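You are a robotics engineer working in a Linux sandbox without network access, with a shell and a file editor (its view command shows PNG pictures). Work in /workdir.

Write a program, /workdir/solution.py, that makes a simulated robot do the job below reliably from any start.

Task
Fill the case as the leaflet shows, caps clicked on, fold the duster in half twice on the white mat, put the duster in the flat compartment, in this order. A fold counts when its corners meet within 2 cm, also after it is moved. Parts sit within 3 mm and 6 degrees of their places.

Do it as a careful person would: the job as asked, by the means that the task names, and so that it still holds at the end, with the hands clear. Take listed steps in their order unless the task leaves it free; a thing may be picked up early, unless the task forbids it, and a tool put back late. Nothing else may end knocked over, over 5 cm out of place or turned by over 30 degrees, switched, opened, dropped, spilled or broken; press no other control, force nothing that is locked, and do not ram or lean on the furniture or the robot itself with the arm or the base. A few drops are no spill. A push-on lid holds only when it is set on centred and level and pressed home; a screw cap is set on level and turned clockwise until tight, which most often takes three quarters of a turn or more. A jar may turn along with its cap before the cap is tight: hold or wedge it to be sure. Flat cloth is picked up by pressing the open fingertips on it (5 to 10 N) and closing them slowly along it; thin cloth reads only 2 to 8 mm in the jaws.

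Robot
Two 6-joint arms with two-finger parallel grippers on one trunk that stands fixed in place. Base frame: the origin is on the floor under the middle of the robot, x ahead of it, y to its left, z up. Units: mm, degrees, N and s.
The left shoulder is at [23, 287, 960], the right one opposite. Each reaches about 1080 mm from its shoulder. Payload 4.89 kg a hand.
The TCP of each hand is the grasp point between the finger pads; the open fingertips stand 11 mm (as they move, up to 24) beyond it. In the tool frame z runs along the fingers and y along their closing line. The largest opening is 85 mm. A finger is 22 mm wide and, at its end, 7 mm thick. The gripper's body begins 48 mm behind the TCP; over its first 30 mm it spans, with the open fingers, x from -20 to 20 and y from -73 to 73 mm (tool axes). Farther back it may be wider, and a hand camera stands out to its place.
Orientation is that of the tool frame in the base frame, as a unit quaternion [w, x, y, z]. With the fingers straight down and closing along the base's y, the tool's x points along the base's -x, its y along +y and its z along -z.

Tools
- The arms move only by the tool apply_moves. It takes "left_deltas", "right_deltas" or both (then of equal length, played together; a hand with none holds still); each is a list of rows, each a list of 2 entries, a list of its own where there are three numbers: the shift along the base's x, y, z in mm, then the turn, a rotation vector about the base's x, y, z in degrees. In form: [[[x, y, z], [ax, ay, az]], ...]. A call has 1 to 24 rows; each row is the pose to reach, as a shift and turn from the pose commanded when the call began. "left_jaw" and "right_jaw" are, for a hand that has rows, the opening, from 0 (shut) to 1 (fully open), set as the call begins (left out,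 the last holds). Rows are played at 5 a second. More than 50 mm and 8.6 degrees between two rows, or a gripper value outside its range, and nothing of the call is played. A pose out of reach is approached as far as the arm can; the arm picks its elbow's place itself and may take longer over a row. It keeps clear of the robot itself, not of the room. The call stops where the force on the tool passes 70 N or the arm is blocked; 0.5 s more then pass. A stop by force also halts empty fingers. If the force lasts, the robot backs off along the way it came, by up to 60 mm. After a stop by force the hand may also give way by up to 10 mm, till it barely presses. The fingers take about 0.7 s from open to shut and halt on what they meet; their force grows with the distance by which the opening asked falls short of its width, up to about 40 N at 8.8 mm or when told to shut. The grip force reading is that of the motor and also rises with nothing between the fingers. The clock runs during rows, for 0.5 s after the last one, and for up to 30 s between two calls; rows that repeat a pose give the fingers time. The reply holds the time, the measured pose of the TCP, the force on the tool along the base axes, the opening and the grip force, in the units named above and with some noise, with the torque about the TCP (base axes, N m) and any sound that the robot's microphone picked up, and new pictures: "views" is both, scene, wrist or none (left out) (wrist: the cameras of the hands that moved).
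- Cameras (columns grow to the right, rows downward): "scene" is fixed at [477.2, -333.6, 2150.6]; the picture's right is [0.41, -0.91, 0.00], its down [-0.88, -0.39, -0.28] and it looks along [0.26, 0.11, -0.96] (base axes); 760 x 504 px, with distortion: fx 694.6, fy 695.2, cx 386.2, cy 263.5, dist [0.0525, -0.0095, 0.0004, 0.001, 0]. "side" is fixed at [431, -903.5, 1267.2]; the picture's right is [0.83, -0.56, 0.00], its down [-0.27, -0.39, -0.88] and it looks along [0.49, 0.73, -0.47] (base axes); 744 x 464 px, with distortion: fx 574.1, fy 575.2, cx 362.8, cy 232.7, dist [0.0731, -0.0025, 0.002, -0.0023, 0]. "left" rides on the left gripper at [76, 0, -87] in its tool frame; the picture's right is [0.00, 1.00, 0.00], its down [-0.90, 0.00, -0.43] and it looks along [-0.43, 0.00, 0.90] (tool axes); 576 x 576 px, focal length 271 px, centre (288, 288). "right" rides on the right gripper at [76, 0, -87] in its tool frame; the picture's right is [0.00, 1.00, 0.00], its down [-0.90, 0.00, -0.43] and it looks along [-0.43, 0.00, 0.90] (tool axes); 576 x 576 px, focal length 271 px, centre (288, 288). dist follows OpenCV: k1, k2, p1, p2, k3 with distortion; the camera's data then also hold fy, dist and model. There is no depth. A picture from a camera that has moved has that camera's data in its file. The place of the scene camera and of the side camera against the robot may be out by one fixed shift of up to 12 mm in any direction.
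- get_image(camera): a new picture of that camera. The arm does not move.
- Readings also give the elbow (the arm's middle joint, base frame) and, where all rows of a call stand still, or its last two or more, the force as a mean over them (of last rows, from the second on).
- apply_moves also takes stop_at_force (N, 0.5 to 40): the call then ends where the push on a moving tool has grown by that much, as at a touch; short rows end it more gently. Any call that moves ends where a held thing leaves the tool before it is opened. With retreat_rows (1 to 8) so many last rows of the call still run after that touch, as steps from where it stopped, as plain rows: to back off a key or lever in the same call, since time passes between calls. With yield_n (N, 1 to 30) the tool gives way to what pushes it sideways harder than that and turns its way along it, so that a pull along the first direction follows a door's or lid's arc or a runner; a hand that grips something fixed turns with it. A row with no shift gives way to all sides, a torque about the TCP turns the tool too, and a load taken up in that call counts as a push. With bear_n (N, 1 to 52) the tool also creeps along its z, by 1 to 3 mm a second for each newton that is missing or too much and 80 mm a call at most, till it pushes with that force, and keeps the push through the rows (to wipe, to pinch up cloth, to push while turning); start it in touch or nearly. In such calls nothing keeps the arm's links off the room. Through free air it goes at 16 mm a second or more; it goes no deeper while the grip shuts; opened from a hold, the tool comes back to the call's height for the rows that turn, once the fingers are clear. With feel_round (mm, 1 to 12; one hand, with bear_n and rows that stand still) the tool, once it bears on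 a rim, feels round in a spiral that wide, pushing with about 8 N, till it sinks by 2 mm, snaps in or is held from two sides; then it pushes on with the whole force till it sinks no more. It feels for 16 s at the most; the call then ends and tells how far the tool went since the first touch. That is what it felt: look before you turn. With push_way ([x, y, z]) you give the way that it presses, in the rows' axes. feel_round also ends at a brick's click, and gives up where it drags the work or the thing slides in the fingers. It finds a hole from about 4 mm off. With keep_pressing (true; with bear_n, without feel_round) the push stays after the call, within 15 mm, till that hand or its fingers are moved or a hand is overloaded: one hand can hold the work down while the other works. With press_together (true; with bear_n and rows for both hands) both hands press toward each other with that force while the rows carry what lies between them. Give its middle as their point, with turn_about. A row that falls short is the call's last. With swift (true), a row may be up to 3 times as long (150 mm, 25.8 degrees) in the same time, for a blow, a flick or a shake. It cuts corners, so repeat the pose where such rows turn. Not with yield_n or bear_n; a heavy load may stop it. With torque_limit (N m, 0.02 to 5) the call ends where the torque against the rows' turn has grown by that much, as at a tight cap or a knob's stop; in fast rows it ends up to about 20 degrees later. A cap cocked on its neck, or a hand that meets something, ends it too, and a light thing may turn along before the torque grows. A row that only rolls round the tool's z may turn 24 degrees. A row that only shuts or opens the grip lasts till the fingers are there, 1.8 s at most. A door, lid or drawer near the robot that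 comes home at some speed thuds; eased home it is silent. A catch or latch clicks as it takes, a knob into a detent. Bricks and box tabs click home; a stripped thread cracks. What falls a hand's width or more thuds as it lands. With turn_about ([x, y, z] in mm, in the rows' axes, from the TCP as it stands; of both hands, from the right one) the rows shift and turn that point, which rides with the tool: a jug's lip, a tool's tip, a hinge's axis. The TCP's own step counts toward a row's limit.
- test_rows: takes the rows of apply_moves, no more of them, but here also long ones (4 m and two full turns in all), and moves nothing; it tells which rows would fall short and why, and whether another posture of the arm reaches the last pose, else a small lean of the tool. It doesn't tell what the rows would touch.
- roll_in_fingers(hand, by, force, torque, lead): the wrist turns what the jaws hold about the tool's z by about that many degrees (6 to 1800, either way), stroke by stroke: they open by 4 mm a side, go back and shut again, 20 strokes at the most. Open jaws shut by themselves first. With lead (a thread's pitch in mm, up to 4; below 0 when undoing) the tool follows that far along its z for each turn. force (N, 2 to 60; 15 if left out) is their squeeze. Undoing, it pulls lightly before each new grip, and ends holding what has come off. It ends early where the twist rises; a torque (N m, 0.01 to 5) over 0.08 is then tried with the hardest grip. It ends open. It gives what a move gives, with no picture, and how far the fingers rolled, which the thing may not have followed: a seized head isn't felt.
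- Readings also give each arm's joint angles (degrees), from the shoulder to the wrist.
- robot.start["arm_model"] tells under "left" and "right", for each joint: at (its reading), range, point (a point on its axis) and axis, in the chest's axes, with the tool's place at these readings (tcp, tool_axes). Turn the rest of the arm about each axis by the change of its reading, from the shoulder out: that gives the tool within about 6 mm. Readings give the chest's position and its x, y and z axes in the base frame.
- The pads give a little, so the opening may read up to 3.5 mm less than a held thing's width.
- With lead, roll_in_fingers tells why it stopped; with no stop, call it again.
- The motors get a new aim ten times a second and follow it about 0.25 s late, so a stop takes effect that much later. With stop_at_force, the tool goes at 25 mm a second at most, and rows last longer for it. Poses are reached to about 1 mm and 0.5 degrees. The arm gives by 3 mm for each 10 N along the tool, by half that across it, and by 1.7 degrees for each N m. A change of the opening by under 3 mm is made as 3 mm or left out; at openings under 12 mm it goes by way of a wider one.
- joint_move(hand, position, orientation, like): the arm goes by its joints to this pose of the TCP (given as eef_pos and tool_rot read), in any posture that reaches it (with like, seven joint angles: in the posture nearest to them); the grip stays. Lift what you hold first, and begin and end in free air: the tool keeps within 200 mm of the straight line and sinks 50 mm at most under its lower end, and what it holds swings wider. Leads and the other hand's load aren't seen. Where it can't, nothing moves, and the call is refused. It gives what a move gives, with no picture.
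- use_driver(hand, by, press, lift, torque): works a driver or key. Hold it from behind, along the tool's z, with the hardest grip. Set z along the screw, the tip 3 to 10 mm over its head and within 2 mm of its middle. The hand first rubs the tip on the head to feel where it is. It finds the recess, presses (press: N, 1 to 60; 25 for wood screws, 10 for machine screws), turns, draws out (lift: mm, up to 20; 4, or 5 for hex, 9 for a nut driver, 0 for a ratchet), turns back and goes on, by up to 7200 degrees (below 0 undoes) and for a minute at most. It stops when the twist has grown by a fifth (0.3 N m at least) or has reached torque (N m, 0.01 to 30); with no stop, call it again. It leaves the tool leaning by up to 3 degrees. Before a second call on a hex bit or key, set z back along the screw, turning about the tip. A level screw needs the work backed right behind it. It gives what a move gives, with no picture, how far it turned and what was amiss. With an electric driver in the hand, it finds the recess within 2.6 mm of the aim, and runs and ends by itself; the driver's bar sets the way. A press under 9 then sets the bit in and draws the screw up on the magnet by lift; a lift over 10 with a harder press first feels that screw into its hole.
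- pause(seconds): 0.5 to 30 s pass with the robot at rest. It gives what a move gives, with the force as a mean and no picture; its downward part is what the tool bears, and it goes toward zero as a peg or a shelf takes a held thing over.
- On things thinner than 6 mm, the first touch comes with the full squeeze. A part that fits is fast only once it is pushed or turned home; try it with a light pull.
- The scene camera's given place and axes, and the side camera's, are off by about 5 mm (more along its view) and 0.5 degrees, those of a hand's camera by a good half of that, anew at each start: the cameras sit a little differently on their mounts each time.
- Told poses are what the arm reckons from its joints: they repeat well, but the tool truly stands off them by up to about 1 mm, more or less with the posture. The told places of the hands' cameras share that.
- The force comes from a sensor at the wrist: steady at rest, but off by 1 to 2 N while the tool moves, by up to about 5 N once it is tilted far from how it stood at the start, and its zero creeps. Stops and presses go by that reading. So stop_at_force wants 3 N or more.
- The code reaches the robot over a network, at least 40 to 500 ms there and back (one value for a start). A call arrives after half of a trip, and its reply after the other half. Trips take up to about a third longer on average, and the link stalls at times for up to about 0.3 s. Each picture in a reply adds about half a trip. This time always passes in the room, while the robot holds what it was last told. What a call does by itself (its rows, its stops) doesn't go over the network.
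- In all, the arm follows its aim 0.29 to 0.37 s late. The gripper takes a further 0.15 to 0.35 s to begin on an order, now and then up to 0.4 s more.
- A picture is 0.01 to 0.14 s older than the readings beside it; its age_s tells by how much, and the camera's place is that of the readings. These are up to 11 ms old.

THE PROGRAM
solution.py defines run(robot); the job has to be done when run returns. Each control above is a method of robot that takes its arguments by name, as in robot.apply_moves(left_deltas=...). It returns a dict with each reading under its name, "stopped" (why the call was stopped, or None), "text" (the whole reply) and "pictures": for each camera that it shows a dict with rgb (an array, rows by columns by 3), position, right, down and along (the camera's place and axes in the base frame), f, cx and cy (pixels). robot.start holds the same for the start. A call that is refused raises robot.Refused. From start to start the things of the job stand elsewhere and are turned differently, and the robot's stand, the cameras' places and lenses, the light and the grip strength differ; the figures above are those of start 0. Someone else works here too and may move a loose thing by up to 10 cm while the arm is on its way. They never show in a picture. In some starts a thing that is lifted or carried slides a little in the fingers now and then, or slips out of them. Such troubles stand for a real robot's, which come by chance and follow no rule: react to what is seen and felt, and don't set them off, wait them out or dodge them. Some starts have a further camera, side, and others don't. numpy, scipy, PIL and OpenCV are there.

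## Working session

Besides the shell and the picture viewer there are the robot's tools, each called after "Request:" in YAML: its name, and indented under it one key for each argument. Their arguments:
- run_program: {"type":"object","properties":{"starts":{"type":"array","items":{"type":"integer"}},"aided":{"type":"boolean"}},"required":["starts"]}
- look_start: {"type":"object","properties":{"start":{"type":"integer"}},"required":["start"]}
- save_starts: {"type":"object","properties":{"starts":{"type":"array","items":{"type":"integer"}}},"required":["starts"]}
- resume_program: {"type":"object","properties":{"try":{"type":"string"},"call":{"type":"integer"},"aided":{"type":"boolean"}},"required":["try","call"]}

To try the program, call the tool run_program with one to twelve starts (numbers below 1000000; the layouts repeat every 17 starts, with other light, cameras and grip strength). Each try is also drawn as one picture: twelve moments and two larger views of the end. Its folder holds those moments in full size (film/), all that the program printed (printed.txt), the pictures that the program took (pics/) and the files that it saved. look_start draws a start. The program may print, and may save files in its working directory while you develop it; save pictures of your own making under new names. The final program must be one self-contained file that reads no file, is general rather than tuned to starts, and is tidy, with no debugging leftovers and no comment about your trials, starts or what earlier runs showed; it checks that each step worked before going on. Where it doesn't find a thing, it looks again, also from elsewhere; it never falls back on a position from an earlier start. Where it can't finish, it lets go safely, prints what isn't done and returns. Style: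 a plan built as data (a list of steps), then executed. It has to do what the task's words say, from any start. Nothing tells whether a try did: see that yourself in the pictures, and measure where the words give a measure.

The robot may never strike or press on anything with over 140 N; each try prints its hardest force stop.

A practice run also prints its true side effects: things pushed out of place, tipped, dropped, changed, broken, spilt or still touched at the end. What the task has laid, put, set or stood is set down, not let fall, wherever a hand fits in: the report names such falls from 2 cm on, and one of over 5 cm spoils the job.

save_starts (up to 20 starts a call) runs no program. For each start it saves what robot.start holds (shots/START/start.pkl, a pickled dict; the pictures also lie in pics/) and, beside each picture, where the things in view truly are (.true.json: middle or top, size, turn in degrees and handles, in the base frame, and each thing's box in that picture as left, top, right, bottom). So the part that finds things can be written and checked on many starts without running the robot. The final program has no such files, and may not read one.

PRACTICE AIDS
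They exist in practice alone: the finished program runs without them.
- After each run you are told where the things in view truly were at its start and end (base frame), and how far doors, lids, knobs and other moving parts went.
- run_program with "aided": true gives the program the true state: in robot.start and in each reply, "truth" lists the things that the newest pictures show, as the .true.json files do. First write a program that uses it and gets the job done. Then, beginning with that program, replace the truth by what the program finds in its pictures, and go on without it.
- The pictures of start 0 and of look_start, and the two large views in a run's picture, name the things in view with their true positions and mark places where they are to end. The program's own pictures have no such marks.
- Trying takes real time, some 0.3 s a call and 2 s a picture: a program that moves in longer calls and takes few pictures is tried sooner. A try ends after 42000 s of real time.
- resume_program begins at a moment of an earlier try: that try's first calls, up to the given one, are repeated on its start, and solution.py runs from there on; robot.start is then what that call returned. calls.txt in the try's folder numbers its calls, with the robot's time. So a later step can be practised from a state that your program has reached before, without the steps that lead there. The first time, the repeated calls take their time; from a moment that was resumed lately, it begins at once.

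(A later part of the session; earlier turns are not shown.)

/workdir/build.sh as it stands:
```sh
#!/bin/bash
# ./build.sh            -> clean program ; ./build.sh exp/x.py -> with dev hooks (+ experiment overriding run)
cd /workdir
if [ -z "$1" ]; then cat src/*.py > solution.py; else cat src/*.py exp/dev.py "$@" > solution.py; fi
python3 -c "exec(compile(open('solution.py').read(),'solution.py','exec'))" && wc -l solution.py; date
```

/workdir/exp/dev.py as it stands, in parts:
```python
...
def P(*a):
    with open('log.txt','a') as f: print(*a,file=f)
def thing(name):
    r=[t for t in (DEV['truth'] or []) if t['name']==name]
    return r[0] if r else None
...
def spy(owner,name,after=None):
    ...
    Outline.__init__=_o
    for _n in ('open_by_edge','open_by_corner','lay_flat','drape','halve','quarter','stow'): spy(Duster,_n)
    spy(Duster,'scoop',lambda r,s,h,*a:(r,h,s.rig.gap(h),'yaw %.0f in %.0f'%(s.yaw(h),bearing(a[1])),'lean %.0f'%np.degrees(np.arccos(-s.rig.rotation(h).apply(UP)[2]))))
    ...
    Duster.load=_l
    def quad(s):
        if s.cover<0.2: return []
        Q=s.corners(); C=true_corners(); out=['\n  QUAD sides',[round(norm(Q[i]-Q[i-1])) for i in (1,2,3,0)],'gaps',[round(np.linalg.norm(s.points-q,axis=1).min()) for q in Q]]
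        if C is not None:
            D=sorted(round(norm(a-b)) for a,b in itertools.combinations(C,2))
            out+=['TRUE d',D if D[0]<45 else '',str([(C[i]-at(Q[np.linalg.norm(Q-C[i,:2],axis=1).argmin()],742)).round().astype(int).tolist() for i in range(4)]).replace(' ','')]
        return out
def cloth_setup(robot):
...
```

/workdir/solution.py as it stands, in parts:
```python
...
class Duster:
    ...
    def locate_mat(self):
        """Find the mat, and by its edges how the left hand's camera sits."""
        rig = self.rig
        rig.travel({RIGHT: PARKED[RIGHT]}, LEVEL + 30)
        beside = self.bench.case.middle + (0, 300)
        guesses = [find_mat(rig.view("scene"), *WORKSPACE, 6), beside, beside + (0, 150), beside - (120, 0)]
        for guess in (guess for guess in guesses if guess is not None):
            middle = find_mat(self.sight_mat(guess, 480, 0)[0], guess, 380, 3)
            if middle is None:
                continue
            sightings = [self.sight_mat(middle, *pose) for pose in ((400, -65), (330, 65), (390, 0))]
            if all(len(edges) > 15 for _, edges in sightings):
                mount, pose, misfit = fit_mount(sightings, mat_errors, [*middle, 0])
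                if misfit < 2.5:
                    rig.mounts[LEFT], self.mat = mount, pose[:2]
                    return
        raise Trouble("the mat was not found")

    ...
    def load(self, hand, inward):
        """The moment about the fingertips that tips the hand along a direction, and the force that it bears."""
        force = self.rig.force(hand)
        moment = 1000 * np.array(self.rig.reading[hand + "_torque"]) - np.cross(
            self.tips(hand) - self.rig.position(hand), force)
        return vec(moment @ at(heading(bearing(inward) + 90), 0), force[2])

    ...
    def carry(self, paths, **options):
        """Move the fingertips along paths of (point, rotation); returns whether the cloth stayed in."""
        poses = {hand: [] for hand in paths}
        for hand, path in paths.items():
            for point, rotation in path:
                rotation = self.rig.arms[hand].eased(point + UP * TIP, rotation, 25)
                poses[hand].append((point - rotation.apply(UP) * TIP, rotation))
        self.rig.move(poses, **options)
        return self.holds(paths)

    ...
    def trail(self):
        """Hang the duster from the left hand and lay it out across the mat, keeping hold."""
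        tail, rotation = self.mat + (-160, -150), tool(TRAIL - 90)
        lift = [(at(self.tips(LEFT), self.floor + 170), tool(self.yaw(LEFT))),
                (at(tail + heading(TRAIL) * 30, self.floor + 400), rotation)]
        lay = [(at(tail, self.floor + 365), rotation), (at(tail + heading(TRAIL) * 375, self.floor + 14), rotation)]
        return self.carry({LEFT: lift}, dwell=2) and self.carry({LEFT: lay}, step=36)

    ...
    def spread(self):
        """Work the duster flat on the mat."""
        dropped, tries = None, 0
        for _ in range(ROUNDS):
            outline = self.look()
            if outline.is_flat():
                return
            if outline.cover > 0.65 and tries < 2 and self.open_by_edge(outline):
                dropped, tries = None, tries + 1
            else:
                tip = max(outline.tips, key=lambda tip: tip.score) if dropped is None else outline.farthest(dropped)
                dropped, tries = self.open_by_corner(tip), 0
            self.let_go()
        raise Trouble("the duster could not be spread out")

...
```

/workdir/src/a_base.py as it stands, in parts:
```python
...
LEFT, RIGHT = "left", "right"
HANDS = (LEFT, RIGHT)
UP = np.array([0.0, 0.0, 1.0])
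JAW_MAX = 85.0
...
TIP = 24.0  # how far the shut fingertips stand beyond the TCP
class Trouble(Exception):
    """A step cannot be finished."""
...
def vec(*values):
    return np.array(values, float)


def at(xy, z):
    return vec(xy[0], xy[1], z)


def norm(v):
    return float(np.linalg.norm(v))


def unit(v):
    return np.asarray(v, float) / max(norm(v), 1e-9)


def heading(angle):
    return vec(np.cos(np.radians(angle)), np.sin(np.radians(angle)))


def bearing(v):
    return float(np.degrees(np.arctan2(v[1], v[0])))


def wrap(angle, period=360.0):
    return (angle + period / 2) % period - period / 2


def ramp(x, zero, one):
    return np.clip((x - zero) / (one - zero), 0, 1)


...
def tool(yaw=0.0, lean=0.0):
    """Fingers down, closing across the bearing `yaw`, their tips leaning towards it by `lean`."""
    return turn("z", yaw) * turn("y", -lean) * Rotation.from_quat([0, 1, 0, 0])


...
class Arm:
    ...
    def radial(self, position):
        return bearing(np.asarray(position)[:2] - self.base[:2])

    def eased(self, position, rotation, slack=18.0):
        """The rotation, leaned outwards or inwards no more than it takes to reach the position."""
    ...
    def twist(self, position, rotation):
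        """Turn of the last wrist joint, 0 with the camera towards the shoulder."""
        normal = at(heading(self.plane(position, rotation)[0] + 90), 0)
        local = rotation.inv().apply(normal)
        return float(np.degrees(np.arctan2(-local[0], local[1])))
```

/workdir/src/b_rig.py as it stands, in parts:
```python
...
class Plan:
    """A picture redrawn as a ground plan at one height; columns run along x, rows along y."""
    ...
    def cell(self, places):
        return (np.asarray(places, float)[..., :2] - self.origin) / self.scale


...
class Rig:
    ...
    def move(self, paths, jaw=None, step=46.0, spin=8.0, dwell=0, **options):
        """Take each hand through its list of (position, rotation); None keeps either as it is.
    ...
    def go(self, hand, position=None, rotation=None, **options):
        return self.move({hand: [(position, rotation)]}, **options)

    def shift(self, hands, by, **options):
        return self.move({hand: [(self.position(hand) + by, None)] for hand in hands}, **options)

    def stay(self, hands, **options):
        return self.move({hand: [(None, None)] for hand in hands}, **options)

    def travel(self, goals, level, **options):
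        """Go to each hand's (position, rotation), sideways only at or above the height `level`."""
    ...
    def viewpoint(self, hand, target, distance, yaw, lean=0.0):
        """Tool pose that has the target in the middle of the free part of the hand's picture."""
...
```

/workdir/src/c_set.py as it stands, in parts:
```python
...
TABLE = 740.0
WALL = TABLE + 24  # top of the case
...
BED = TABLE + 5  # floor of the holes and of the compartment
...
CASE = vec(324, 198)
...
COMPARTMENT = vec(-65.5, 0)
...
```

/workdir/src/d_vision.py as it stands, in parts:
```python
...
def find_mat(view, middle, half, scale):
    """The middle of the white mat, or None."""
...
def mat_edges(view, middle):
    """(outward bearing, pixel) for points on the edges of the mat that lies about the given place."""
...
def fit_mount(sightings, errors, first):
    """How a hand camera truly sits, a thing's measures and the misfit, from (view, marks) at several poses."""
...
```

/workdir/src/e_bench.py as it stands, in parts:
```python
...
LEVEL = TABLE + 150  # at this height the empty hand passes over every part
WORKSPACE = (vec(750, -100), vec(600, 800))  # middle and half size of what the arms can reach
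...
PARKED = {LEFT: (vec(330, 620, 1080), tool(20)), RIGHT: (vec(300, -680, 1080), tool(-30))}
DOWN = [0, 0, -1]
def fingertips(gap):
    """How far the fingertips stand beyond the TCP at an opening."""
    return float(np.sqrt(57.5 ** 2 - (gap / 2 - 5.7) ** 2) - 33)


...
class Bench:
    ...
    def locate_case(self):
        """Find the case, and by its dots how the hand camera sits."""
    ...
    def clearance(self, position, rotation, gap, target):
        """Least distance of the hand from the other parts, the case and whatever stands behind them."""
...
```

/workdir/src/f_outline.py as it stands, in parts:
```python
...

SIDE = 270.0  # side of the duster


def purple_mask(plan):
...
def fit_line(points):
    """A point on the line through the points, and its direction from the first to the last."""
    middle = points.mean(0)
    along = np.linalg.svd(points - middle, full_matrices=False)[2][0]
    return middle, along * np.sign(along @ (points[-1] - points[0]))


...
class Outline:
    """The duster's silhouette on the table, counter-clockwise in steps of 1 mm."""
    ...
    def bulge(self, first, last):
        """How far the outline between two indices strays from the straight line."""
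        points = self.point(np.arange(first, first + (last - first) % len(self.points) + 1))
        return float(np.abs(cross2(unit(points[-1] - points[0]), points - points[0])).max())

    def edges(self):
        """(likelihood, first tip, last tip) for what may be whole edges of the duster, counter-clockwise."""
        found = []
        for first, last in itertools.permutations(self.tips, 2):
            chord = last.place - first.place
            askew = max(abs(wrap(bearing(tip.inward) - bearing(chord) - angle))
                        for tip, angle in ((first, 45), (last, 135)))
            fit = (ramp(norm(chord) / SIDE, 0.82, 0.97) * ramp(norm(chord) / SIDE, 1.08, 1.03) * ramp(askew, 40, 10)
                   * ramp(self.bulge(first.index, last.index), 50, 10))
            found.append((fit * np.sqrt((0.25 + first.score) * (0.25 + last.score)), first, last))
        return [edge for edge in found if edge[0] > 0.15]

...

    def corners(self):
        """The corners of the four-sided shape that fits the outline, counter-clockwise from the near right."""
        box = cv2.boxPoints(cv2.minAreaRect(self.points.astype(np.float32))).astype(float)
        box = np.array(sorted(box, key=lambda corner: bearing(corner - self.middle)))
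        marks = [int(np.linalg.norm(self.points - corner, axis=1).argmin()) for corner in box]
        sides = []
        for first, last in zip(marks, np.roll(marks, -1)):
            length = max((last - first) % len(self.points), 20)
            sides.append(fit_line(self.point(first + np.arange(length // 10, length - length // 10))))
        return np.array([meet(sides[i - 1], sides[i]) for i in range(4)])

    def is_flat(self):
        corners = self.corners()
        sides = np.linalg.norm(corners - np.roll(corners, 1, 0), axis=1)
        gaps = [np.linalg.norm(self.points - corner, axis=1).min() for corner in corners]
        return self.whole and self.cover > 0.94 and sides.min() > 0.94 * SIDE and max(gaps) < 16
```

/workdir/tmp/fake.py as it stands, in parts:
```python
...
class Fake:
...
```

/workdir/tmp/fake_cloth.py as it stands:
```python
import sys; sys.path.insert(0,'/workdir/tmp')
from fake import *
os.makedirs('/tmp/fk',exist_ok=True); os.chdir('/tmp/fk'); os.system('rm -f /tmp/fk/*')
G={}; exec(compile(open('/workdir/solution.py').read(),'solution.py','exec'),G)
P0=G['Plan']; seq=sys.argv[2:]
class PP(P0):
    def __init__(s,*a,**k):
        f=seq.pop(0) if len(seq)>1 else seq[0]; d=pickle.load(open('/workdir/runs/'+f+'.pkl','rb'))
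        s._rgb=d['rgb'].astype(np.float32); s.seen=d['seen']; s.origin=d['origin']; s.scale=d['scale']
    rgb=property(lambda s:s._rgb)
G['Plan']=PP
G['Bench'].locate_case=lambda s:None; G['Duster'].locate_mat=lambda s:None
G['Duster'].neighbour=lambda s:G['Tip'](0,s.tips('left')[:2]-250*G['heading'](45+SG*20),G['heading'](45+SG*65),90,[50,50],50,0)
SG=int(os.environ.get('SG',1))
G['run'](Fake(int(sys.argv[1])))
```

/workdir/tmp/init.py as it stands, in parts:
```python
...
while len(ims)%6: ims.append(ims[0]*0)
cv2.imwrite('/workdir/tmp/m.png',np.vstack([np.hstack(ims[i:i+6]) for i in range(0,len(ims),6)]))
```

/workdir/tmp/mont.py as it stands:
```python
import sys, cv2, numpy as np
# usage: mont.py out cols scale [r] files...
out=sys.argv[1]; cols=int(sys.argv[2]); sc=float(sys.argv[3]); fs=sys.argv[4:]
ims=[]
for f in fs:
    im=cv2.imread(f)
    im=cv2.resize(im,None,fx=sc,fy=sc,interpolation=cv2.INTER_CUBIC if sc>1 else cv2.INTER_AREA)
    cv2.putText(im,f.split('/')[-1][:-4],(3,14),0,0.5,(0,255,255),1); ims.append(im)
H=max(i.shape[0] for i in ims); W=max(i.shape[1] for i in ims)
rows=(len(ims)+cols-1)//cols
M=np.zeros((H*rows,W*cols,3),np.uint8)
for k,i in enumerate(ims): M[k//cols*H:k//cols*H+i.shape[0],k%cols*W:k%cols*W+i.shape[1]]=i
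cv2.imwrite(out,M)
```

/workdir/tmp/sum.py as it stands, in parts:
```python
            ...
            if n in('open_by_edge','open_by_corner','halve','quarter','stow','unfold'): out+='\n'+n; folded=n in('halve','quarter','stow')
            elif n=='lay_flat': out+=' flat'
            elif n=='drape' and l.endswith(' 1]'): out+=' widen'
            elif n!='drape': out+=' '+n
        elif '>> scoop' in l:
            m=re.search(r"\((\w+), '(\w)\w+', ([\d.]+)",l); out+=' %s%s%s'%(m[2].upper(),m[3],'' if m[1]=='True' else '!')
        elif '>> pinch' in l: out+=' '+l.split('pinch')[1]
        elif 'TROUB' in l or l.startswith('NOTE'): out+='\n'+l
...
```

```bash
cd /workdir && python3 - <<'EOF'
s=open('src/f_outline.py').read()
a=s.index('    def edges(self):'); b=s.index('    def corners(self):')
s=s[:a]+'''    def depth(self, place):
        """How far inside the outline a place lies."""
        return cv2.pointPolygonTest(self.points.astype(np.float32), tuple(map(float, place)), True)

    def beside(self, index, depth):
        """The place that lies `depth` inside the outline at an index, and the way inwards."""
        middle, along = fit_line(self.point(index + np.arange(-20, 21)))
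        inward = heading(bearing(along) + 90)
        return middle + inward * depth, inward

    def hem(self, tip, way):
        """(place, way inwards) for pinching an edge as near to its tip as the fingers find room."""
        for run in range(32, 90, 4):
            place, inward = self.beside(tip.index + way * run, 2 * CELL)
            if self.depth(place + inward * 30) > 14:
                break
        return place, inward

    def edges(self):
        """(likelihood, both hems counter-clockwise) for what may be edges of the duster."""
        found = []
        for first, last in itertools.permutations(self.tips, 2):
            chord = last.place - first.place
            square = [0.1 + tip.score * ramp(abs(wrap(bearing(tip.inward) - bearing(chord) - angle)), 35, 12)
                      for tip, angle in ((first, 45), (last, 135))]
            likely = (ramp(norm(chord) / SIDE, 0.72, 0.97) * ramp(norm(chord) / SIDE, 1.08, 1.03)
                      * ramp(self.bulge(first.index, last.index), 45, 8) * np.sqrt(np.prod(square)))
            if likely > 0.08:
                found.append((likely, (self.hem(first, 1), self.hem(last, -1))))
        return found

    def farthest(self, place):
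        return self.tip(int(np.linalg.norm(self.points - place, axis=1).argmax()))

    def flank(self, held, radius):
        """A place well inside the cloth at a radius from `held`, far to one side of the diagonal from there."""
        angles = np.arange(-80, 81)
        places = held + radius * heading(bearing(self.farthest(held).place - held) + angles).T
        depths = np.array([self.depth(place) for place in places])
        inside = depths >= min(np.clip(0.6 * depths.max(), 36, 58), depths.max() - 2)
        return places[(np.abs(angles) * inside + inside).argmax()]

'''+s[b:]
a=s.index('    def is_flat(self):')
s=s[:a]+'''    def misfit(self, length, width):
        """By how many millimetres the outline misses an oblong of this size, at its worst."""
        corners = self.corners()
        sides = np.linalg.norm(corners - np.roll(corners, 1, 0), axis=1)
        sizes = min(np.abs(sides - np.roll([length, width] * 2, k)).max() for k in (0, 1))
        gaps = [np.linalg.norm(self.points - corner, axis=1).min() for corner in corners]
        lacking = (length * width - self.cover * SIDE ** 2) / (length + width)
        return max(sizes, *gaps, lacking, 99 * (not self.whole))
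'''
s=s.replace("SIDE = 270.0  # side of the duster\n","SIDE = 270.0  # side of the duster\nCELL = SIDE / 14  # the height of the smallest pleat that it forms\n")
open('src/f_outline.py','w').write(s)
EOF
cat > src/g_duster.py <<'EOF'


# ---------------------------------------------------------------- handling the duster

FLOOR = TABLE + 2  # top of the mat
SIDES = {LEFT: 1, RIGHT: -1}
PLY = 0.65  # thickness of one layer under a fingertip
APART = 195.0  # how near the hands may come to each other
SWINGS = (0, 12, -12, 24, -24)  # by how much the jaws may close askew on a single pleat
TRAIL = 45.0  # bearing along which the duster is trailed over the mat
LINE = 80.0  # bearing from the right hand to the left when they lay the duster out
LEDGE = CASE[1] / 2 - 5  # inner face of the case's wall that is next to the mat, in the case's axes
ROUNDS = 7


def tilt(way, angle):
    """The turn that swings the fingertips of an upright hand towards a direction."""
    return Rotation.from_rotvec(at(heading(bearing(way) - 90), 0) * angle, degrees=True)


@dataclass
class Grip:
    """How a hand stands on the cloth."""
    spot: np.ndarray  # between the open fingers
    inward: np.ndarray  # along the closing line, towards the bulk of the cloth
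    upright: Rotation
    cost: float = 0.0
    rise: float = 0.0  # by how much the inner finger stands above the outer one

    def stance(self, gap, height=0.0, ahead=0.0):
        """The tool pose that has the fingertips at a height above the mat and `ahead` inwards of the spot."""
        rotation = tilt(self.inward, np.degrees(np.arctan(self.rise / (max(gap, 14) + 7)))) * self.upright
        width = rotation.apply(vec(1, 0, 0))
        lowest = width * (-11 * np.clip(width[2] / 0.15, -1, 1))
        tips = at(self.spot + self.inward * ahead, FLOOR + height) - lowest
        return tips - rotation.apply(UP) * fingertips(gap), rotation


class Duster:
    """Spreads, folds and moves the duster. Creases stay in it, so its corners are never pinched."""

    def __init__(self, rig, bench):
        self.rig, self.bench = rig, bench
        self.mat = None
        self.outline = None  # as last seen with the hands clear
        self.holding = set()

    # ---- looking

    def sight_mat(self, middle, distance, yaw):
        self.rig.travel({LEFT: self.rig.viewpoint(LEFT, at(middle, FLOOR), distance, yaw)}, LEVEL + 30, dwell=1)
        view = self.rig.view(LEFT)
        return view, mat_edges(view, middle)

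    def locate_mat(self):
        """Find the mat, and by its edges how the left hand's camera sits."""
        rig = self.rig
        rig.travel({RIGHT: PARKED[RIGHT]}, LEVEL + 30)
        beside = self.bench.case.middle + (0, 300)
        guesses = [find_mat(rig.view("scene"), *WORKSPACE, 6), beside, beside + (0, 150), beside - (120, 0)]
        for guess in (guess for guess in guesses if guess is not None):
            middle = find_mat(self.sight_mat(guess, 480, 0)[0], guess, 380, 3)
            if middle is None:
                continue
            sightings = [self.sight_mat(middle, *pose) for pose in ((400, -65), (330, 65), (390, 0))]
            if all(len(edges) > 15 for _, edges in sightings):
                mount, pose, misfit = fit_mount(sightings, mat_errors, [*middle, 0])
                if misfit < 2.5:
                    rig.mounts[LEFT], self.mat = mount, pose[:2]
                    return
        raise Trouble("the mat was not found")

    def look(self, target, distance, height=1):
        """Take the duster's outline from above a place, for edges that lie `height` above the mat."""
        rig, target = self.rig, at(target, FLOOR)
        rig.travel({LEFT: rig.viewpoint(LEFT, target, distance, 0), RIGHT: PARKED[RIGHT]}, LEVEL, jaw=JAW_MAX, dwell=1)
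        self.outline = Outline(Plan(rig.view(LEFT), target, 340, FLOOR + height))
        return self.outline

    def look_aside(self, target):
        """The duster's outline from the right hand, while the left one holds it."""
        rig, target = self.rig, at(target, FLOOR)
        pose = rig.viewpoint(RIGHT, target, 330, rig.arms[RIGHT].radial(target))
        rig.travel({RIGHT: pose}, LEVEL, jaw=JAW_MAX, dwell=1)
        return Outline(Plan(rig.view(RIGHT), target, 340, FLOOR + 1))

    # ---- holding

    def tips(self, hand):
        return self.rig.position(hand) + self.rig.rotation(hand).apply(UP) * TIP

    def yaw(self, hand):
        return bearing(self.rig.rotation(hand).apply(vec(0, 1, 0))) - 90

    def holds(self, hands):
        return all(self.rig.gap(hand) > 0.45 for hand in hands)

    def plan_grip(self, hand, spot, inward, yaw, swings=(0,)):
        """The easiest way to close a hand along `inward` at a spot, turned to the side of `yaw`; or None."""
        arm, options = self.rig.arms[hand], []
        side = 90 * np.sign(wrap(yaw - bearing(inward)))
        for swing, lean in itertools.product(swings, range(-36, 37, 4)):
            grip = Grip(spot, heading(bearing(inward) + swing), tool(bearing(inward) + swing + side, lean))
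            pose = grip.stance(50)
            if arm.slack(*pose) > 12 and abs(arm.twist(*pose)) < 166:
                room = self.bench.clearance(*pose, 56, spot)
                grip.cost = abs(swing) + abs(lean) + 10 * max(10 - room, 0)
                options += [grip] * (room > 2)
        return min(options, key=lambda grip: grip.cost, default=None)

    def bear(self, grips, gap, ahead=0.0, force=10, **options):
        """Set the jaws and slide the hands, while they press on the cloth."""
        paths = {}
        for hand, grip in grips.items():
            position, rotation = grip.stance(gap, ahead=ahead)
            shortening = max(fingertips(self.rig.gap(hand)) - fingertips(gap), 0)
            paths[hand] = [(at(position, self.rig.position(hand)[2] - shortening), rotation)]
        self.rig.move(paths, jaw=gap, bear_n=force, push_way=DOWN, **options)

    def load(self, hand, inward):
        """The moment about the fingertips that tips the hand along a direction, and the force that it bears."""
        force = self.rig.force(hand)
        moment = 1000 * np.array(self.rig.reading[hand + "_torque"]) - np.cross(
            self.tips(hand) - self.rig.position(hand), force)
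        return vec(moment @ at(heading(bearing(inward) + 90), 0), force[2])

    def set_down(self, grips, opening):
        """Press the open fingertips on the cloth, and tip each hand until both its fingers bear alike."""
        if self.rig.travel({hand: grip.stance(opening, 40) for hand, grip in grips.items()}, LEVEL - 30, jaw=opening):
            return False
        self.rig.move({hand: [grip.stance(opening, grip.rise + 5)] for hand, grip in grips.items()}, step=22, dwell=2)
        idle = {hand: self.load(hand, grip.inward) for hand, grip in grips.items()}
        for _ in range(5):
            self.bear(grips, opening, dwell=2)
            loads = {hand: self.load(hand, grip.inward) - idle[hand] for hand, grip in grips.items()}
            outer = {hand: np.clip(moment / max(force, 1) / (opening / 2 + 3.5), -1, 1)
                     for hand, (moment, force) in loads.items()}
            for hand, grip in grips.items():
                grip.rise -= 0.6 * outer[hand]
            if max(map(abs, outer.values())) < 0.6:
                break
        self.holding.update(grips)
        return True

    def pinch(self, grips, opening):
        """Pinch up a pleat of the top layer with each hand; returns whether all hold one."""
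        if not self.set_down(grips, opening):
            return False
        for share, dwell in ((0.65, 1), (0.3, 1), (0, 4)):
            self.bear(grips, share * opening, dwell=dwell)
        return self.holds(grips)

    def carry(self, paths, **options):
        """Move the fingertips along paths of (point, rotation); returns whether the cloth stayed in."""
        poses = {hand: [] for hand in paths}
        for hand, path in paths.items():
            for point, rotation in path:
                rotation = self.rig.arms[hand].eased(point + UP * TIP, rotation, 25)
                poses[hand].append((point - rotation.apply(UP) * TIP, rotation))
        self.rig.move(poses, **options)
        return self.holds(paths)

    def let_go(self, hands=HANDS, opening=24):
        hands = [hand for hand in hands if hand in self.holding]
        if hands:
            self.rig.stay(hands, jaw=opening, dwell=2)
            self.rig.shift(hands, UP * 60, step=30)
            self.holding.difference_update(hands)

    def smooth(self, inwards, flap=0.0):
        """Set pleats down with the flaps beyond them laid outwards, pull them flat and let go."""
        grips = {hand: self.plan_grip(hand, self.tips(hand)[:2] + inward * 0.62 * flap, inward, self.yaw(hand))
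                 for hand, inward in inwards.items() if hand in self.holding}
        if grips and None not in grips.values():
            if flap:
                arc = ((flap, -0.62 * flap), (0.68 * flap, -0.29 * flap), (3, 0))
                self.rig.move({hand: [grip.stance(0, *point) for point in arc] for hand, grip in grips.items()}, step=8)
            self.bear(grips, 0, dwell=2)
            for gap in (18, 36, 54):
                self.bear(grips, gap, -gap / 2, dwell=1)
            self.bear(grips, 54, -27 - 1.6 * flap, 7, step=12)
        self.let_go(inwards, 54)

    # ---- spreading

    def trail(self):
        """Hang the duster from the left hand and lay it out across the mat, keeping hold."""
        start, rotation = self.mat + (-160, -150), tool(TRAIL - 90)
        lift = [(at(self.tips(LEFT), FLOOR + 200), tool(self.yaw(LEFT))),
                (at(start + heading(TRAIL) * 30, FLOOR + 370), rotation)]
        lay = [(at(start, FLOOR + 335), rotation), (at(start + heading(TRAIL) * 345, FLOOR + 30), rotation)]
        return self.carry({LEFT: lift}, dwell=2) and self.carry({LEFT: lay}, step=36)

    def drape(self, yaws, width, drop, way, end):
        """Hang the duster from both hands, stretch it to at most `width` and lay it down along `way`.

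        The hands end at their yaws, round the point `end`; the cloth hangs `drop` down from them.
        """
        now = {hand: self.tips(hand) for hand in HANDS}
        swing, span = wrap(bearing(now[LEFT] - now[RIGHT]) - LINE), norm(now[LEFT] - now[RIGHT])
        turns = {hand: wrap(self.yaw(hand) - yaws[hand]) for hand in HANDS}

        def follow(stations, **options):
            return self.carry({hand: [(centre + at(heading(LINE + swing * left) * SIDES[hand] * apart / 2, 0),
                                       tool(yaws[hand] + turns[hand] * left)) for centre, apart, left in stations]
                               for hand in HANDS}, **options)

        raised = at((now[LEFT] + now[RIGHT]) / 2, FLOOR + 130)
        start = at(end[:2] - way * (drop + 15), FLOOR + drop + 25)
        slack = max(span - 15, APART - 10)
        if not follow([(start + (raised - start) * left, slack, left) for left in (1, 2 / 3, 1 / 3, 0)]):
            return False
        follow([(start, width, 0)], stop_at_force=4)
        span = norm(self.tips(LEFT) - self.tips(RIGHT)) - 8
        stations = (start + at(way * 12, -25), end - at(way * 25, 0), end)
        return self.holds(HANDS) and follow([(centre, span, 0) for centre in stations], step=34)

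    def widen(self, outline):
        """With a corner in the left hand, take the cloth beside its diagonal and lay it out from both hands."""
        held = self.tips(LEFT)[:2]
        spot = outline.flank(held, APART + 15)
        line = bearing(held - spot)
        grip = self.plan_grip(RIGHT, spot, heading(line - 90), line, SWINGS)
        laid = grip and self.pinch({RIGHT: grip}, 56) and self.drape(
            {LEFT: LINE - 90, RIGHT: LINE}, APART + 50, 255, heading(LINE - 90), at(self.mat + (66, 30), FLOOR + 28))
        if laid:
            self.rig.shift([RIGHT], UP * -18)
        self.let_go([RIGHT], 44)
        return laid

    def open_by_corner(self, tip):
        """Open the duster as far as that goes from one tip.

        Returns where the tip was left if it was no corner: the point farthest from there then is one.
        """
        spot, facing = tip.place + tip.inward * 41, TRAIL + 180
        grip = self.plan_grip(LEFT, spot, tip.inward, bearing(tip.inward) + 90, SWINGS)
        if not (grip and self.pinch({LEFT: grip}, 50) and self.trail()):
            return None
        held = self.tips(LEFT)[:2]
        outline = self.look_aside(held + heading(facing) * 200)
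        is_corner = norm(outline.farthest(held).place - held) > 1.02 * SIDE
        if is_corner and self.widen(outline):
            facing = LINE + 180
            outline = self.look_aside(self.mat + (-50, 0))
            if outline.cover < 0.64:
                self.widen(outline)
        self.smooth({LEFT: heading(facing)}, 26)
        return None if is_corner else held

    def open_by_edge(self, outline, tried):
        """Lay the duster out from both ends of an edge that has not been tried; returns whether there was one."""
        options = []
        for (likely, hems), away in itertools.product(outline.edges(), (1, -1)):
            right, left = hems[::away]
            line, middle = bearing(left[0] - right[0]), (left[0] + right[0]) / 2
            if (abs(wrap(line - LINE - 10)) < 70 and norm(left[0] - right[0]) > APART - 12
                    and all(norm(middle - place) > 50 for place in tried)):
                grips = {RIGHT: self.plan_grip(RIGHT, *right, line), LEFT: self.plan_grip(LEFT, *left, line + 180)}
                if None not in grips.values():
                    effort = sum(grip.cost for grip in grips.values()) + abs(wrap(line - LINE)) / 5 + 8 * away
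                    options.append((effort - 40 * np.log(likely), len(options), grips, away, middle))
        if not options:
            return False
        _, _, grips, away, middle = min(options)
        way = heading(LINE - 90) * away
        end = at(self.mat + ((5, -25) if away > 0 else (-84, -5)), FLOOR + 22)
        tried.append(middle)
        if not self.pinch(grips, 50) or max(map(self.rig.gap, HANDS)) > 2.7:
            self.smooth({hand: grip.inward for hand, grip in grips.items()})
        elif self.drape({LEFT: LINE + 180, RIGHT: LINE}, SIDE - 45, SIDE - 55, way, end):
            self.smooth(dict.fromkeys(HANDS, -way), CELL)
            tried[:] = [end[:2] + way * 40]
        return True

    def spread(self):
        """Work the duster flat on the mat."""
        dropped, tried, edges = None, [], 0
        for count in range(ROUNDS):
            outline = self.look(self.mat + (-15, 0), 400)
            if outline.misfit(SIDE - 2, SIDE - 2) < 9 + count:
                return
            if outline.cover > 0.55 and edges < 3 and dropped is None and self.open_by_edge(outline, tried):
                edges += 1
            else:
                tip = max(outline.tips, key=lambda tip: tip.score) if dropped is None else outline.farthest(dropped)
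                dropped, tried, edges = self.open_by_corner(tip), [], 0
            self.let_go()
        raise Trouble("the duster could not be spread out")

    # ---- folding

    def lay_halves(self, end, line, span, raised):
        """Lay the halves that hang from both hands down towards the robot, the right hand staying `raised`."""
        drop, way = SIDE / 2 - CELL, heading(line - 90)

        def follow(stations, **options):
            return self.carry({hand: [(at(end + way * ahead + heading(line) * side * span / 2,
                                          FLOOR + max(height, 6 + raised * (side < 0))), tool(line + 90 + 90 * side))
                                      for ahead, height in stations] for hand, side in SIDES.items()}, **options)

        lift = {hand: [(at(self.tips(hand), FLOOR + 50), tool(self.yaw(hand)))] for hand in HANDS}
        return (self.carry(lift, step=25) and follow([(drop - 20, drop + 20 + raised)], step=30)
                and follow([(drop + 14, drop + 16 + raised)], step=20, dwell=3)
                and follow([(drop + 12, drop + 4), (16, 6), (0, 6)], step=26))

    def halve(self):
        """Lift the duster by its middle line, so that the halves hang together, and lay them on the mat.

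        They are then shifted until one end stands out over the case's wall, where a finger gets under it.
        """
        a, b, c, d = min((np.roll(self.outline.corners(), k, 0) for k in range(4)),
                         key=lambda q: abs(wrap(bearing(q[2] + q[3] - q[0] - q[1]) - LINE)))
        spine, inward = (c + d - a - b) / 2, unit(b + c - a - d)
        span, case = norm(spine) - 40, self.bench.case
        grips = {hand: self.plan_grip(hand, (a + b + c + d) / 4 + unit(spine) * side * span / 2, inward,
                                      bearing(-side * spine)) for hand, side in SIDES.items()}
        end = case.place((-112, LEDGE - 28 + norm(spine) / 2))
        if None not in grips.values() and self.pinch(grips, 44):
            if self.lay_halves(vec(max(end[0], self.mat[0] - 140), self.mat[1] - 25), 90, span - 2, 0):
                self.lay_halves(end, case.yaw + 90, span - 3, WALL - FLOOR + 3)
        self.let_go()
        return self.look(case.place((-62, LEDGE + 70)), 300, 4).misfit(SIDE, SIDE / 2 - 2) < 15

    def quarter(self):
        """Take the end that stands out over the wall by its faces, and fold it over onto the other end."""
        rig, eye, height, depth = self.rig, self.outline.plan.view.position, WALL + 3, 19
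        a, b, c, d = self.outline.corners()
        a, b = (eye[:2] + (corner - eye[:2]) * (eye[2] - height) / (eye[2] - FLOOR - 4) for corner in (a, b))
        first, last = heading(bearing(b - a) + 90), heading(bearing(c - d) + 90)
        rim, gap = at(b + (a - b) * 0.45, height), 46
        for lean in range(0, 40, 2):
            rotation = tilt(first, 40) * tool(bearing(first) - 90, lean)
            along, across = rotation.apply(UP), rotation.apply(vec(0, 1, 0))
            position = rim + across * gap / 2 + tilt(first, 40).apply(-UP) * depth - along * fingertips(gap)
            if rig.arms[LEFT].slack(position - at(first * 22, 0), rotation) > 12:
                break
        outside = position - at(first * 22, 0)
        rig.travel({LEFT: (outside + UP * 30, rotation)}, LEVEL - 30, jaw=gap)
        rig.go(LEFT, outside, rotation, stop_at_force=8)
        rig.move({LEFT: [(position, rotation), (position + UP * 12, rotation)]}, step=8)
        for opening, dwell in ((28, 1), (12, 1), (0, 3)):
            rig.stay([LEFT], jaw=opening, dwell=dwell)
        self.holding.add(LEFT)
        if self.holds([LEFT]):
            start, end = self.tips(LEFT)[:2], c + (d - c) * 0.45 - last * depth
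            swing = wrap(bearing(last) - bearing(first))
            arc = ((0.08, 58, 28), (0.25, 84, 8), (0.48, 96, -12), (0.72, 80, -32), (0.91, 44, -45), (1, 11, -45))
            self.carry({LEFT: [(at(start + (end - start) * f, FLOOR + z),
                                tilt(heading(bearing(first) + swing * f), angle)
                                * tool(bearing(first) - 90 + swing * f, lean * max(1 - 1.4 * f, 0)))
                               for f, z, angle in arc]}, step=28, dwell=1)
            rig.shift([LEFT], rig.rotation(LEFT).apply(vec(0, -10, 0)), jaw=20, dwell=2)
            rig.shift([LEFT], at(last * 36, 8), step=12)
        self.let_go()
        return self.look((c + d) / 2 - last * 60, 240, 4).misfit(SIDE / 2, SIDE / 2) < 15

    def stow(self):
        """Draw the folded duster by its second fold into the compartment."""
        a, b, c, d = self.outline.corners()
        inward, opening, case = heading(bearing(b - a) + 90), 44, self.bench.case
        grip = self.plan_grip(LEFT, (a + b) / 2 + inward * (20 - opening / 2), inward, bearing(inward) - 90)
        home, way = case.place(COMPARTMENT), heading(case.yaw - 90)
        if grip:
            grip.rise = 4 * PLY
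        if grip and self.set_down({LEFT: grip}, opening):
            grip.rise -= 0.3
            for gap in (36, 28, 20, 12, 0):
                self.bear({LEFT: grip}, gap, (opening - gap) / 2, dwell=1 if gap else 3)
            if self.holds([LEFT]):
                self.carry({LEFT: [(at(self.tips(LEFT)[:2] - inward * 10, FLOOR + 15), grip.upright)]}, step=10, dwell=2)
                self.carry({LEFT: [(at(home + way * ahead, z), tool(case.yaw))
                                   for ahead, z in ((-150, FLOOR + 45), (5, FLOOR + 45), (56, BED + 10))]}, step=20)
        self.let_go(opening=14)
        return self.look(home, 240, 7).misfit(SIDE / 2, SIDE / 2) < 18
EOF
python3 - <<'EOF'
s=open('/workdir/exp/dev.py').read()
a=s.index("    for _n in ('open_by_edge'"); b=s.index("    def quad(s):")
s=s[:a]+'''    for _n in ('open_by_edge','open_by_corner','widen','smooth','drape','halve','quarter','stow','lay_halves'): spy(Duster,_n)
    spy(Duster,'pinch',lambda r,s,g,*a:(r,' '.join('%s%.1f/%.0f(rise %.1f lean %.0f)'%(h[0].upper(),s.rig.gap(h),s.rig.reading[h+'_gripper_force'],g[h].rise,np.degrees(np.arccos(-g[h].upright.apply(UP)[2]))) for h in g)))
    spy(Outline,'misfit',lambda r,*a:round(r,1))
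'''+s[b:]
open('/workdir/exp/dev.py','w').write(s)
s=open('/workdir/tmp/sum.py').read()
s=s.replace("elif n=='lay_flat': out+=' flat'\n            elif n=='drape' and l.endswith(' 1]'): out+=' widen'\n            elif n!='drape'","elif n!='drape'")
s=s.replace("elif '>> pinch' in l: out+=' '+l.split('pinch')[1]","elif '>> pinch' in l: out+=' '+re.sub(r\"[(']True, '|'\\)|rise |lean \",'',l.split('pinch')[1]).strip()\n        elif '>> misfit' in l and big: out+=' mis'+l.split()[-1]")
open('/workdir/tmp/sum.py','w').write(s)
EOF
cat > exp/x_cloth.py <<'EOF'

def run(robot):
    rig,b,d=cloth_setup(robot); DEV['cloth']=2; tops=b.tops; b.tops={}
    try:
        b.locate_case(); d.locate_mat(); b.tops=tops
        P('MAT',d.mat,thing('white mat')['top'])
        d.spread(); d.halve(); d.quarter(); d.stow()
    except Trouble as e: P('TROUBLE',e)
EOF
./build.sh exp/x_cloth.py; cat tmp/fake.py
```

```text
1605 solution.py
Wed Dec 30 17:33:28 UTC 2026
# kinematic stand-in for the robot: checks row limits and catches crashes before a real try
import pickle, json, sys, os, numpy as np
from scipy.spatial.transform import Rotation as Ro
class Fake:
    class Refused(Exception): pass
    def __init__(s,i):
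        s.start=pickle.load(open(f'/workdir/shots/{i}/start.pkl','rb')); s.r=dict(s.start)
        s.start['truth']=json.load(open(f'/workdir/shots/{i}/pics/000_scene.true.json'))['things']
    def apply_moves(s,**a):
        r=dict(s.r); r['text']=''; r['stopped']=None
        for h in('left','right'):
            if h+'_deltas' not in a: continue
            D=np.array(a[h+'_deltas']); assert len(D)<=24
            Z=np.concatenate([np.zeros((1,2,3)),D]); k=3 if a.get('swift') else 1
            assert np.linalg.norm(np.diff(Z[:,0],axis=0),axis=1).max()<=50*k
            R=Ro.from_rotvec(Z[:,1],degrees=True); assert np.degrees((R[1:]*R[:-1].inv()).magnitude()).max()<=8.6*k
            r[h+'_eef_pos']=(np.array(r[h+'_eef_pos'])+D[-1,0]).round(1); q=r[h+'_tool_rot']; q=(R[-1]*Ro.from_quat([*q[1:],q[0]])).as_quat(); r[h+'_tool_rot']=[q[3],*q[:3]]
            if h+'_jaw' in a: r[h+'_finger_gap']=max(1.6,85*a[h+'_jaw'])
            r['t']+=len(D)/5/(1+('left_deltas' in a and 'right_deltas' in a))
        r['t']+=.8; s.r=r; return r
    def get_image(s,camera):
        r=dict(s.r); r['pictures']={camera:s.start['pictures']['scene']}; return r
    def pause(s,seconds): return s.r
if __name__=='__main__':
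    os.makedirs('/tmp/fk',exist_ok=True); os.chdir('/tmp/fk'); os.system('rm -f /tmp/fk/*')
    G={}; exec(compile(open('/workdir/solution.py').read(),'solution.py','exec'),G)
    for i in sys.argv[1:]: G['run'](Fake(int(i)))
```

```bash
cd /workdir && python3 - <<'EOF'
s=open('src/g_duster.py').read()
s=s.replace("""                 for hand, inward in inwards.items() if hand in self.holding}""","""                 for hand, inward in inwards.items() if hand in self.holding and self.holds([hand])}""")
s=s.replace("""        rig, eye, height, depth = self.rig, self.outline.plan.view.position, WALL + 3, 19
""","""        rig, eye, height = self.rig, self.outline.plan.view.position, WALL + 3
""")
s=s.replace("""            rotation = tilt(first, 40) * tool(bearing(first) - 90, lean)
""","""            rotation, depth = tilt(first, 40) * tool(bearing(first) - 90, lean), 19 - lean / 6
""")
open('src/g_duster.py','w').write(s)
s=open('tmp/fake_cloth.py').read()
s=s.replace("s.scale=d['scale']","s.scale=d['scale']; s.view=a[0]")
s=s[:s.index("G['Duster'].neighbour")]+"G['run'](Fake(int(sys.argv[1])))\n"
open('tmp/fake_cloth.py','w').write(s)
EOF
./build.sh exp/x_cloth.py
python3 tmp/fake_cloth.py 14 031_start14/o022 031_start14/o037 031_start9/o068 031_start9/o088 031_start14/o057 031_start14/o069 031_start14/o084 031_start14/o098; grep -v '^#' /tmp/fk/log.txt | cut -c1-150 | head -60; grep '^#' /tmp/fk/log.txt | tail -1 | cut -c1-60
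cat > tmp/ol.py <<'EOF'
import pickle,glob,sys,numpy as np,cv2
exec(''.join(open(f).read() for f in sorted(glob.glob('/workdir/src/[a-f]*.py'))))
class PP(Plan):
    def __init__(s,f):
        d=pickle.load(open(f,'rb')); s._rgb=d['rgb'].astype(np.float32); s.seen=d['seen']; s.origin=d['origin']; s.scale=d['scale']; s.true=d['true']
    rgb=property(lambda s:s._rgb)
if __name__=='__main__':
  ims=[]
  for f in sys.argv[1:]:
    p=PP(f); o=Outline(p); im=np.clip(p.rgb[:,:,::-1]*(215/np.percentile(p.rgb,97)),0,255).astype(np.uint8).copy()
    c=lambda q:tuple(p.cell(q).round().astype(int).tolist())
    E=sorted(o.edges(),key=lambda e:-e[0])
    for k,(l,h) in enumerate(E[:3]):
        for q,i in h: cv2.line(im,c(q-25*i),c(q+25*i),[(0,255,0),(0,255,255),(0,0,255)][k],3)
    held=p.true[p.true[:,2].argmax()][:2]
    if not o.whole: cv2.circle(im,c(o.flank(held,235)),7,(255,255,0),-1)
    for q in p.true: cv2.circle(im,c(q),4,(0,0,255),-1)
    im=np.ascontiguousarray(im.transpose(1,0,2)[::-1,::-1])[80:-80,40:-100].copy()
    cv2.putText(im,'%.2f m%.0f '%(o.cover,o.misfit(268,268))+' '.join('%.2f'%e[0] for e in E[:3]),(10,40),0,1,(0,255,255),2); ims.append(cv2.resize(im,None,fx=.5,fy=.5))
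  while len(ims)%6: ims.append(ims[0]*0)
  cv2.imwrite('/workdir/tmp/m.png',np.vstack([np.hstack(ims[i:i+6]) for i in range(0,len(ims),6)]))
EOF
python3 tmp/ol.py runs/031_start14/o0{37,57}.pkl runs/031_start2/o{037,060,074,091,095,125,142,161,196}.pkl runs/031_start9/o{036,052,068,088,118,147}.pkl runs/030_start14/o0{59,77,94}.pkl runs/030_start3/o0{35,71,75}.pkl
```

```text
1605 solution.py
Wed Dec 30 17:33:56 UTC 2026
MAT [790. 300.] [790.0, 300.0, 742.0]
OUTLINE o002 cover 0.193 whole True tips [888, 179]*2:0.47 [769, 377]:0.14 [769, 248]*3:0.33
  >> misfit 208.7
===== open_by_corner []
  >> pinch (True, 'L1.6/0(rise 0.0 lean 0)')
OUTLINE o012 cover 0.395 whole True tips [792, 192]:0.32 
  QUAD sides [154, 332, 61, 347] gaps [33, 40, 27, 1] TRUE d  [[-123,-70,1],[69,129,1],[156,19,1],[35,90,1]]
===== widen []
  >> pinch (True, 'R1.6/0(rise 0.0 lean 12)')
===== drape [245.0, 255]
OUTLINE o026 cover 0.692 whole True tips [806, 29]:0.15 [628, 225]:1.00 
  QUAD sides [314, 131, 324, 317] gaps [2, 51, 5, 27] TRUE d  [[-93,-90,1],[-56,-155,1],[38,59,1],[140,25,1]]
===== smooth [26]
OUTLINE o037 cover 0.840 whole True tips [861, 79]:1.00 [818, 316]:1.00 
  QUAD sides [266, 249, 226, 249] gaps [9, 7, 0, 5] TRUE d  [[-45,36,1],[-8,-29,1],[27,105,1],[-42,-68,1]]
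  >> misfit 41.7
===== open_by_edge []
===== open_by_corner []
OUTLINE o039 cover 0.973 whole True tips [914, 152]:1.00 [904, 412]:1.00 
  QUAD sides [272, 262, 266, 267] gaps [10, 3, 4, 8] TRUE d  [[129,-65,1],[-100,-128,1],[-27,24,1],[124,98,1]]
  >> misfit 9.9
===== halve []
  >> pinch (True, 'L1.6/0(rise 0.0 lean 0) R1.6/0(rise 0.0 lean 12)')
===== lay_halves [90, 222.72162927306823, 0]
===== lay_halves [87.0, 221.72162927306823, 25.0]
OUTLINE o057 cover 0.487 whole True tips [788, 136]:0.20 [803, 418]:0.57 [676, 420]:0.42 [679, 151]:0.10 
  QUAD sides [130, 282, 133, 269] gaps [1, 17, 5, 2] TRUE d  [[-40,-67,1],[-3,-132,1],[83,40,1],[-38,111,1]]
  >> misfit 17.5
===== quarter []
OUTLINE o070 cover 0.266 whole True tips [815, 275]:0.53 [803, 419]:0.69 [676, 420]:0.42 [675, 279]:0.09 
  QUAD sides [138, 147, 129, 146] gaps [8, 1, 3, 2] TRUE d  [[-37,-68,1],[-8,13,1],[79,-97,1],[-42,-26,1]]
  >> misfit 12.1
===== stow []
OUTLINE o084 cover 0.261 whole True tips [774, -53]:0.70 [765, 97]:0.13 [637, 95]:0.09 [635, -44]:0.35 
  QUAD sides [132, 150, 131, 139] gaps [3, 1, 5, 2] TRUE d  [[0,252,1],[37,187,1],[124,77,1],[3,148,1]]
  >> misfit 15.3
#84 t=148 r=1 stow/look get_image [[766,352,743],[803,287,74
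```

View /workdir/tmp/m.png

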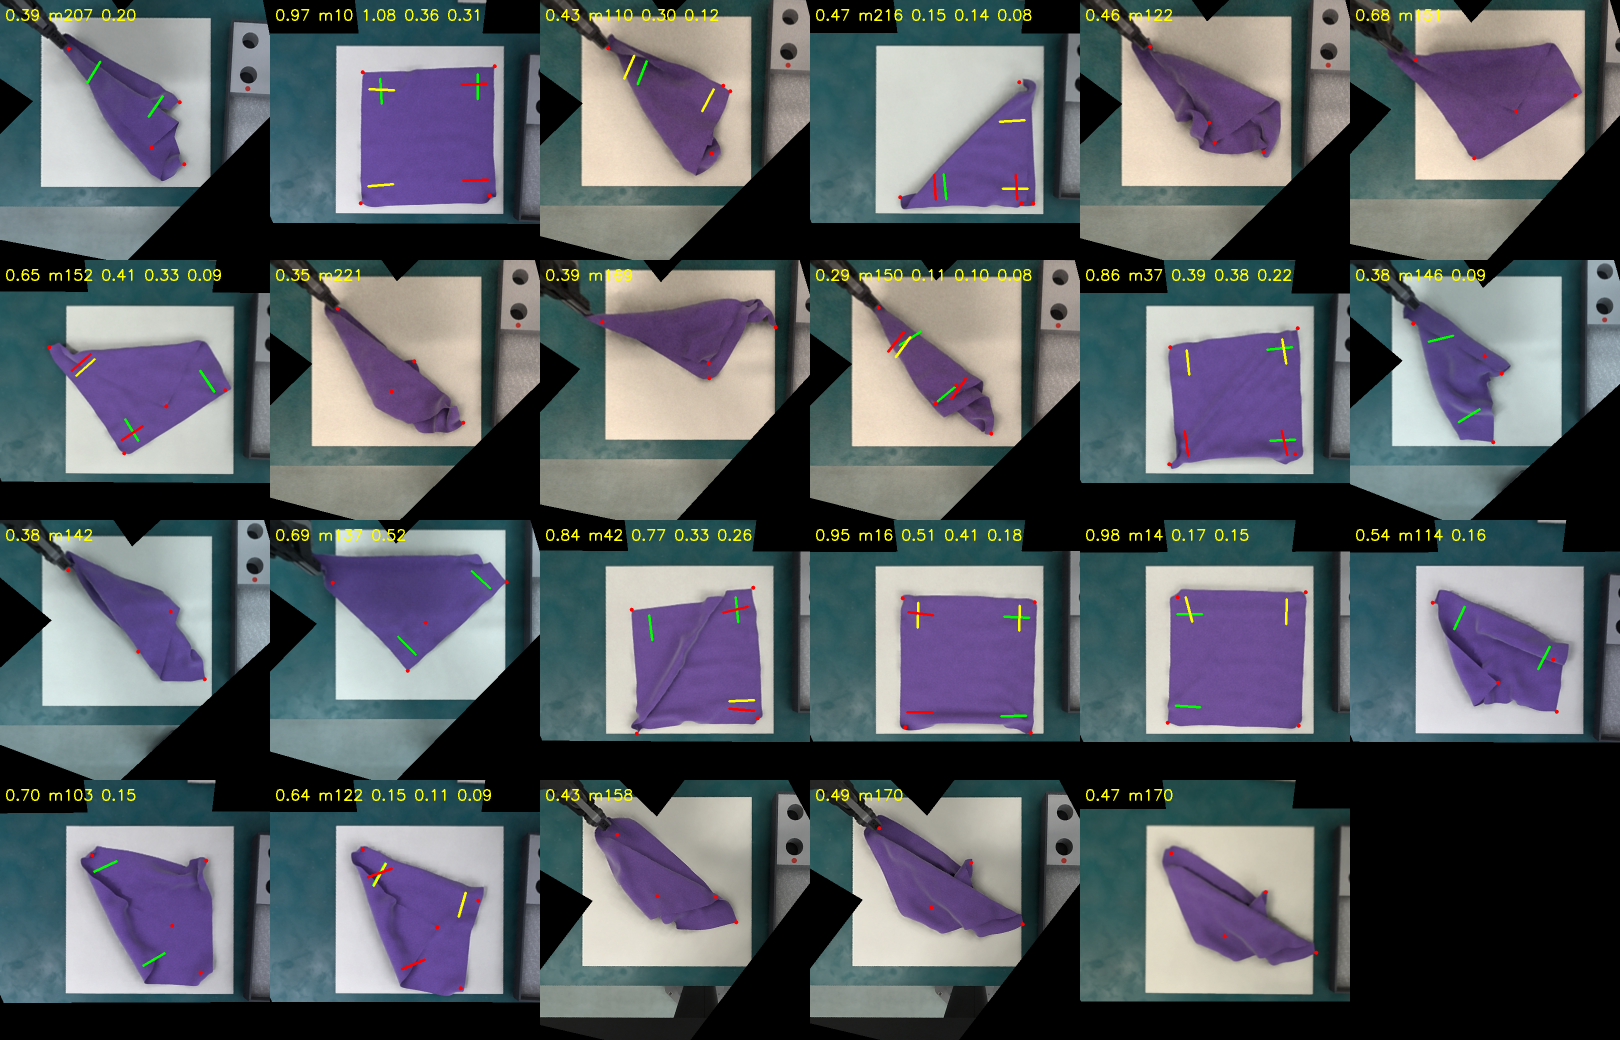

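```bash
cd /workdir && sed -i 's/^def run(robot):/ROUNDS=5\ndef run(robot):/' exp/x_cloth.py && ./build.sh exp/x_cloth.py
```

```text
1606 solution.py
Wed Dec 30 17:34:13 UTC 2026
```

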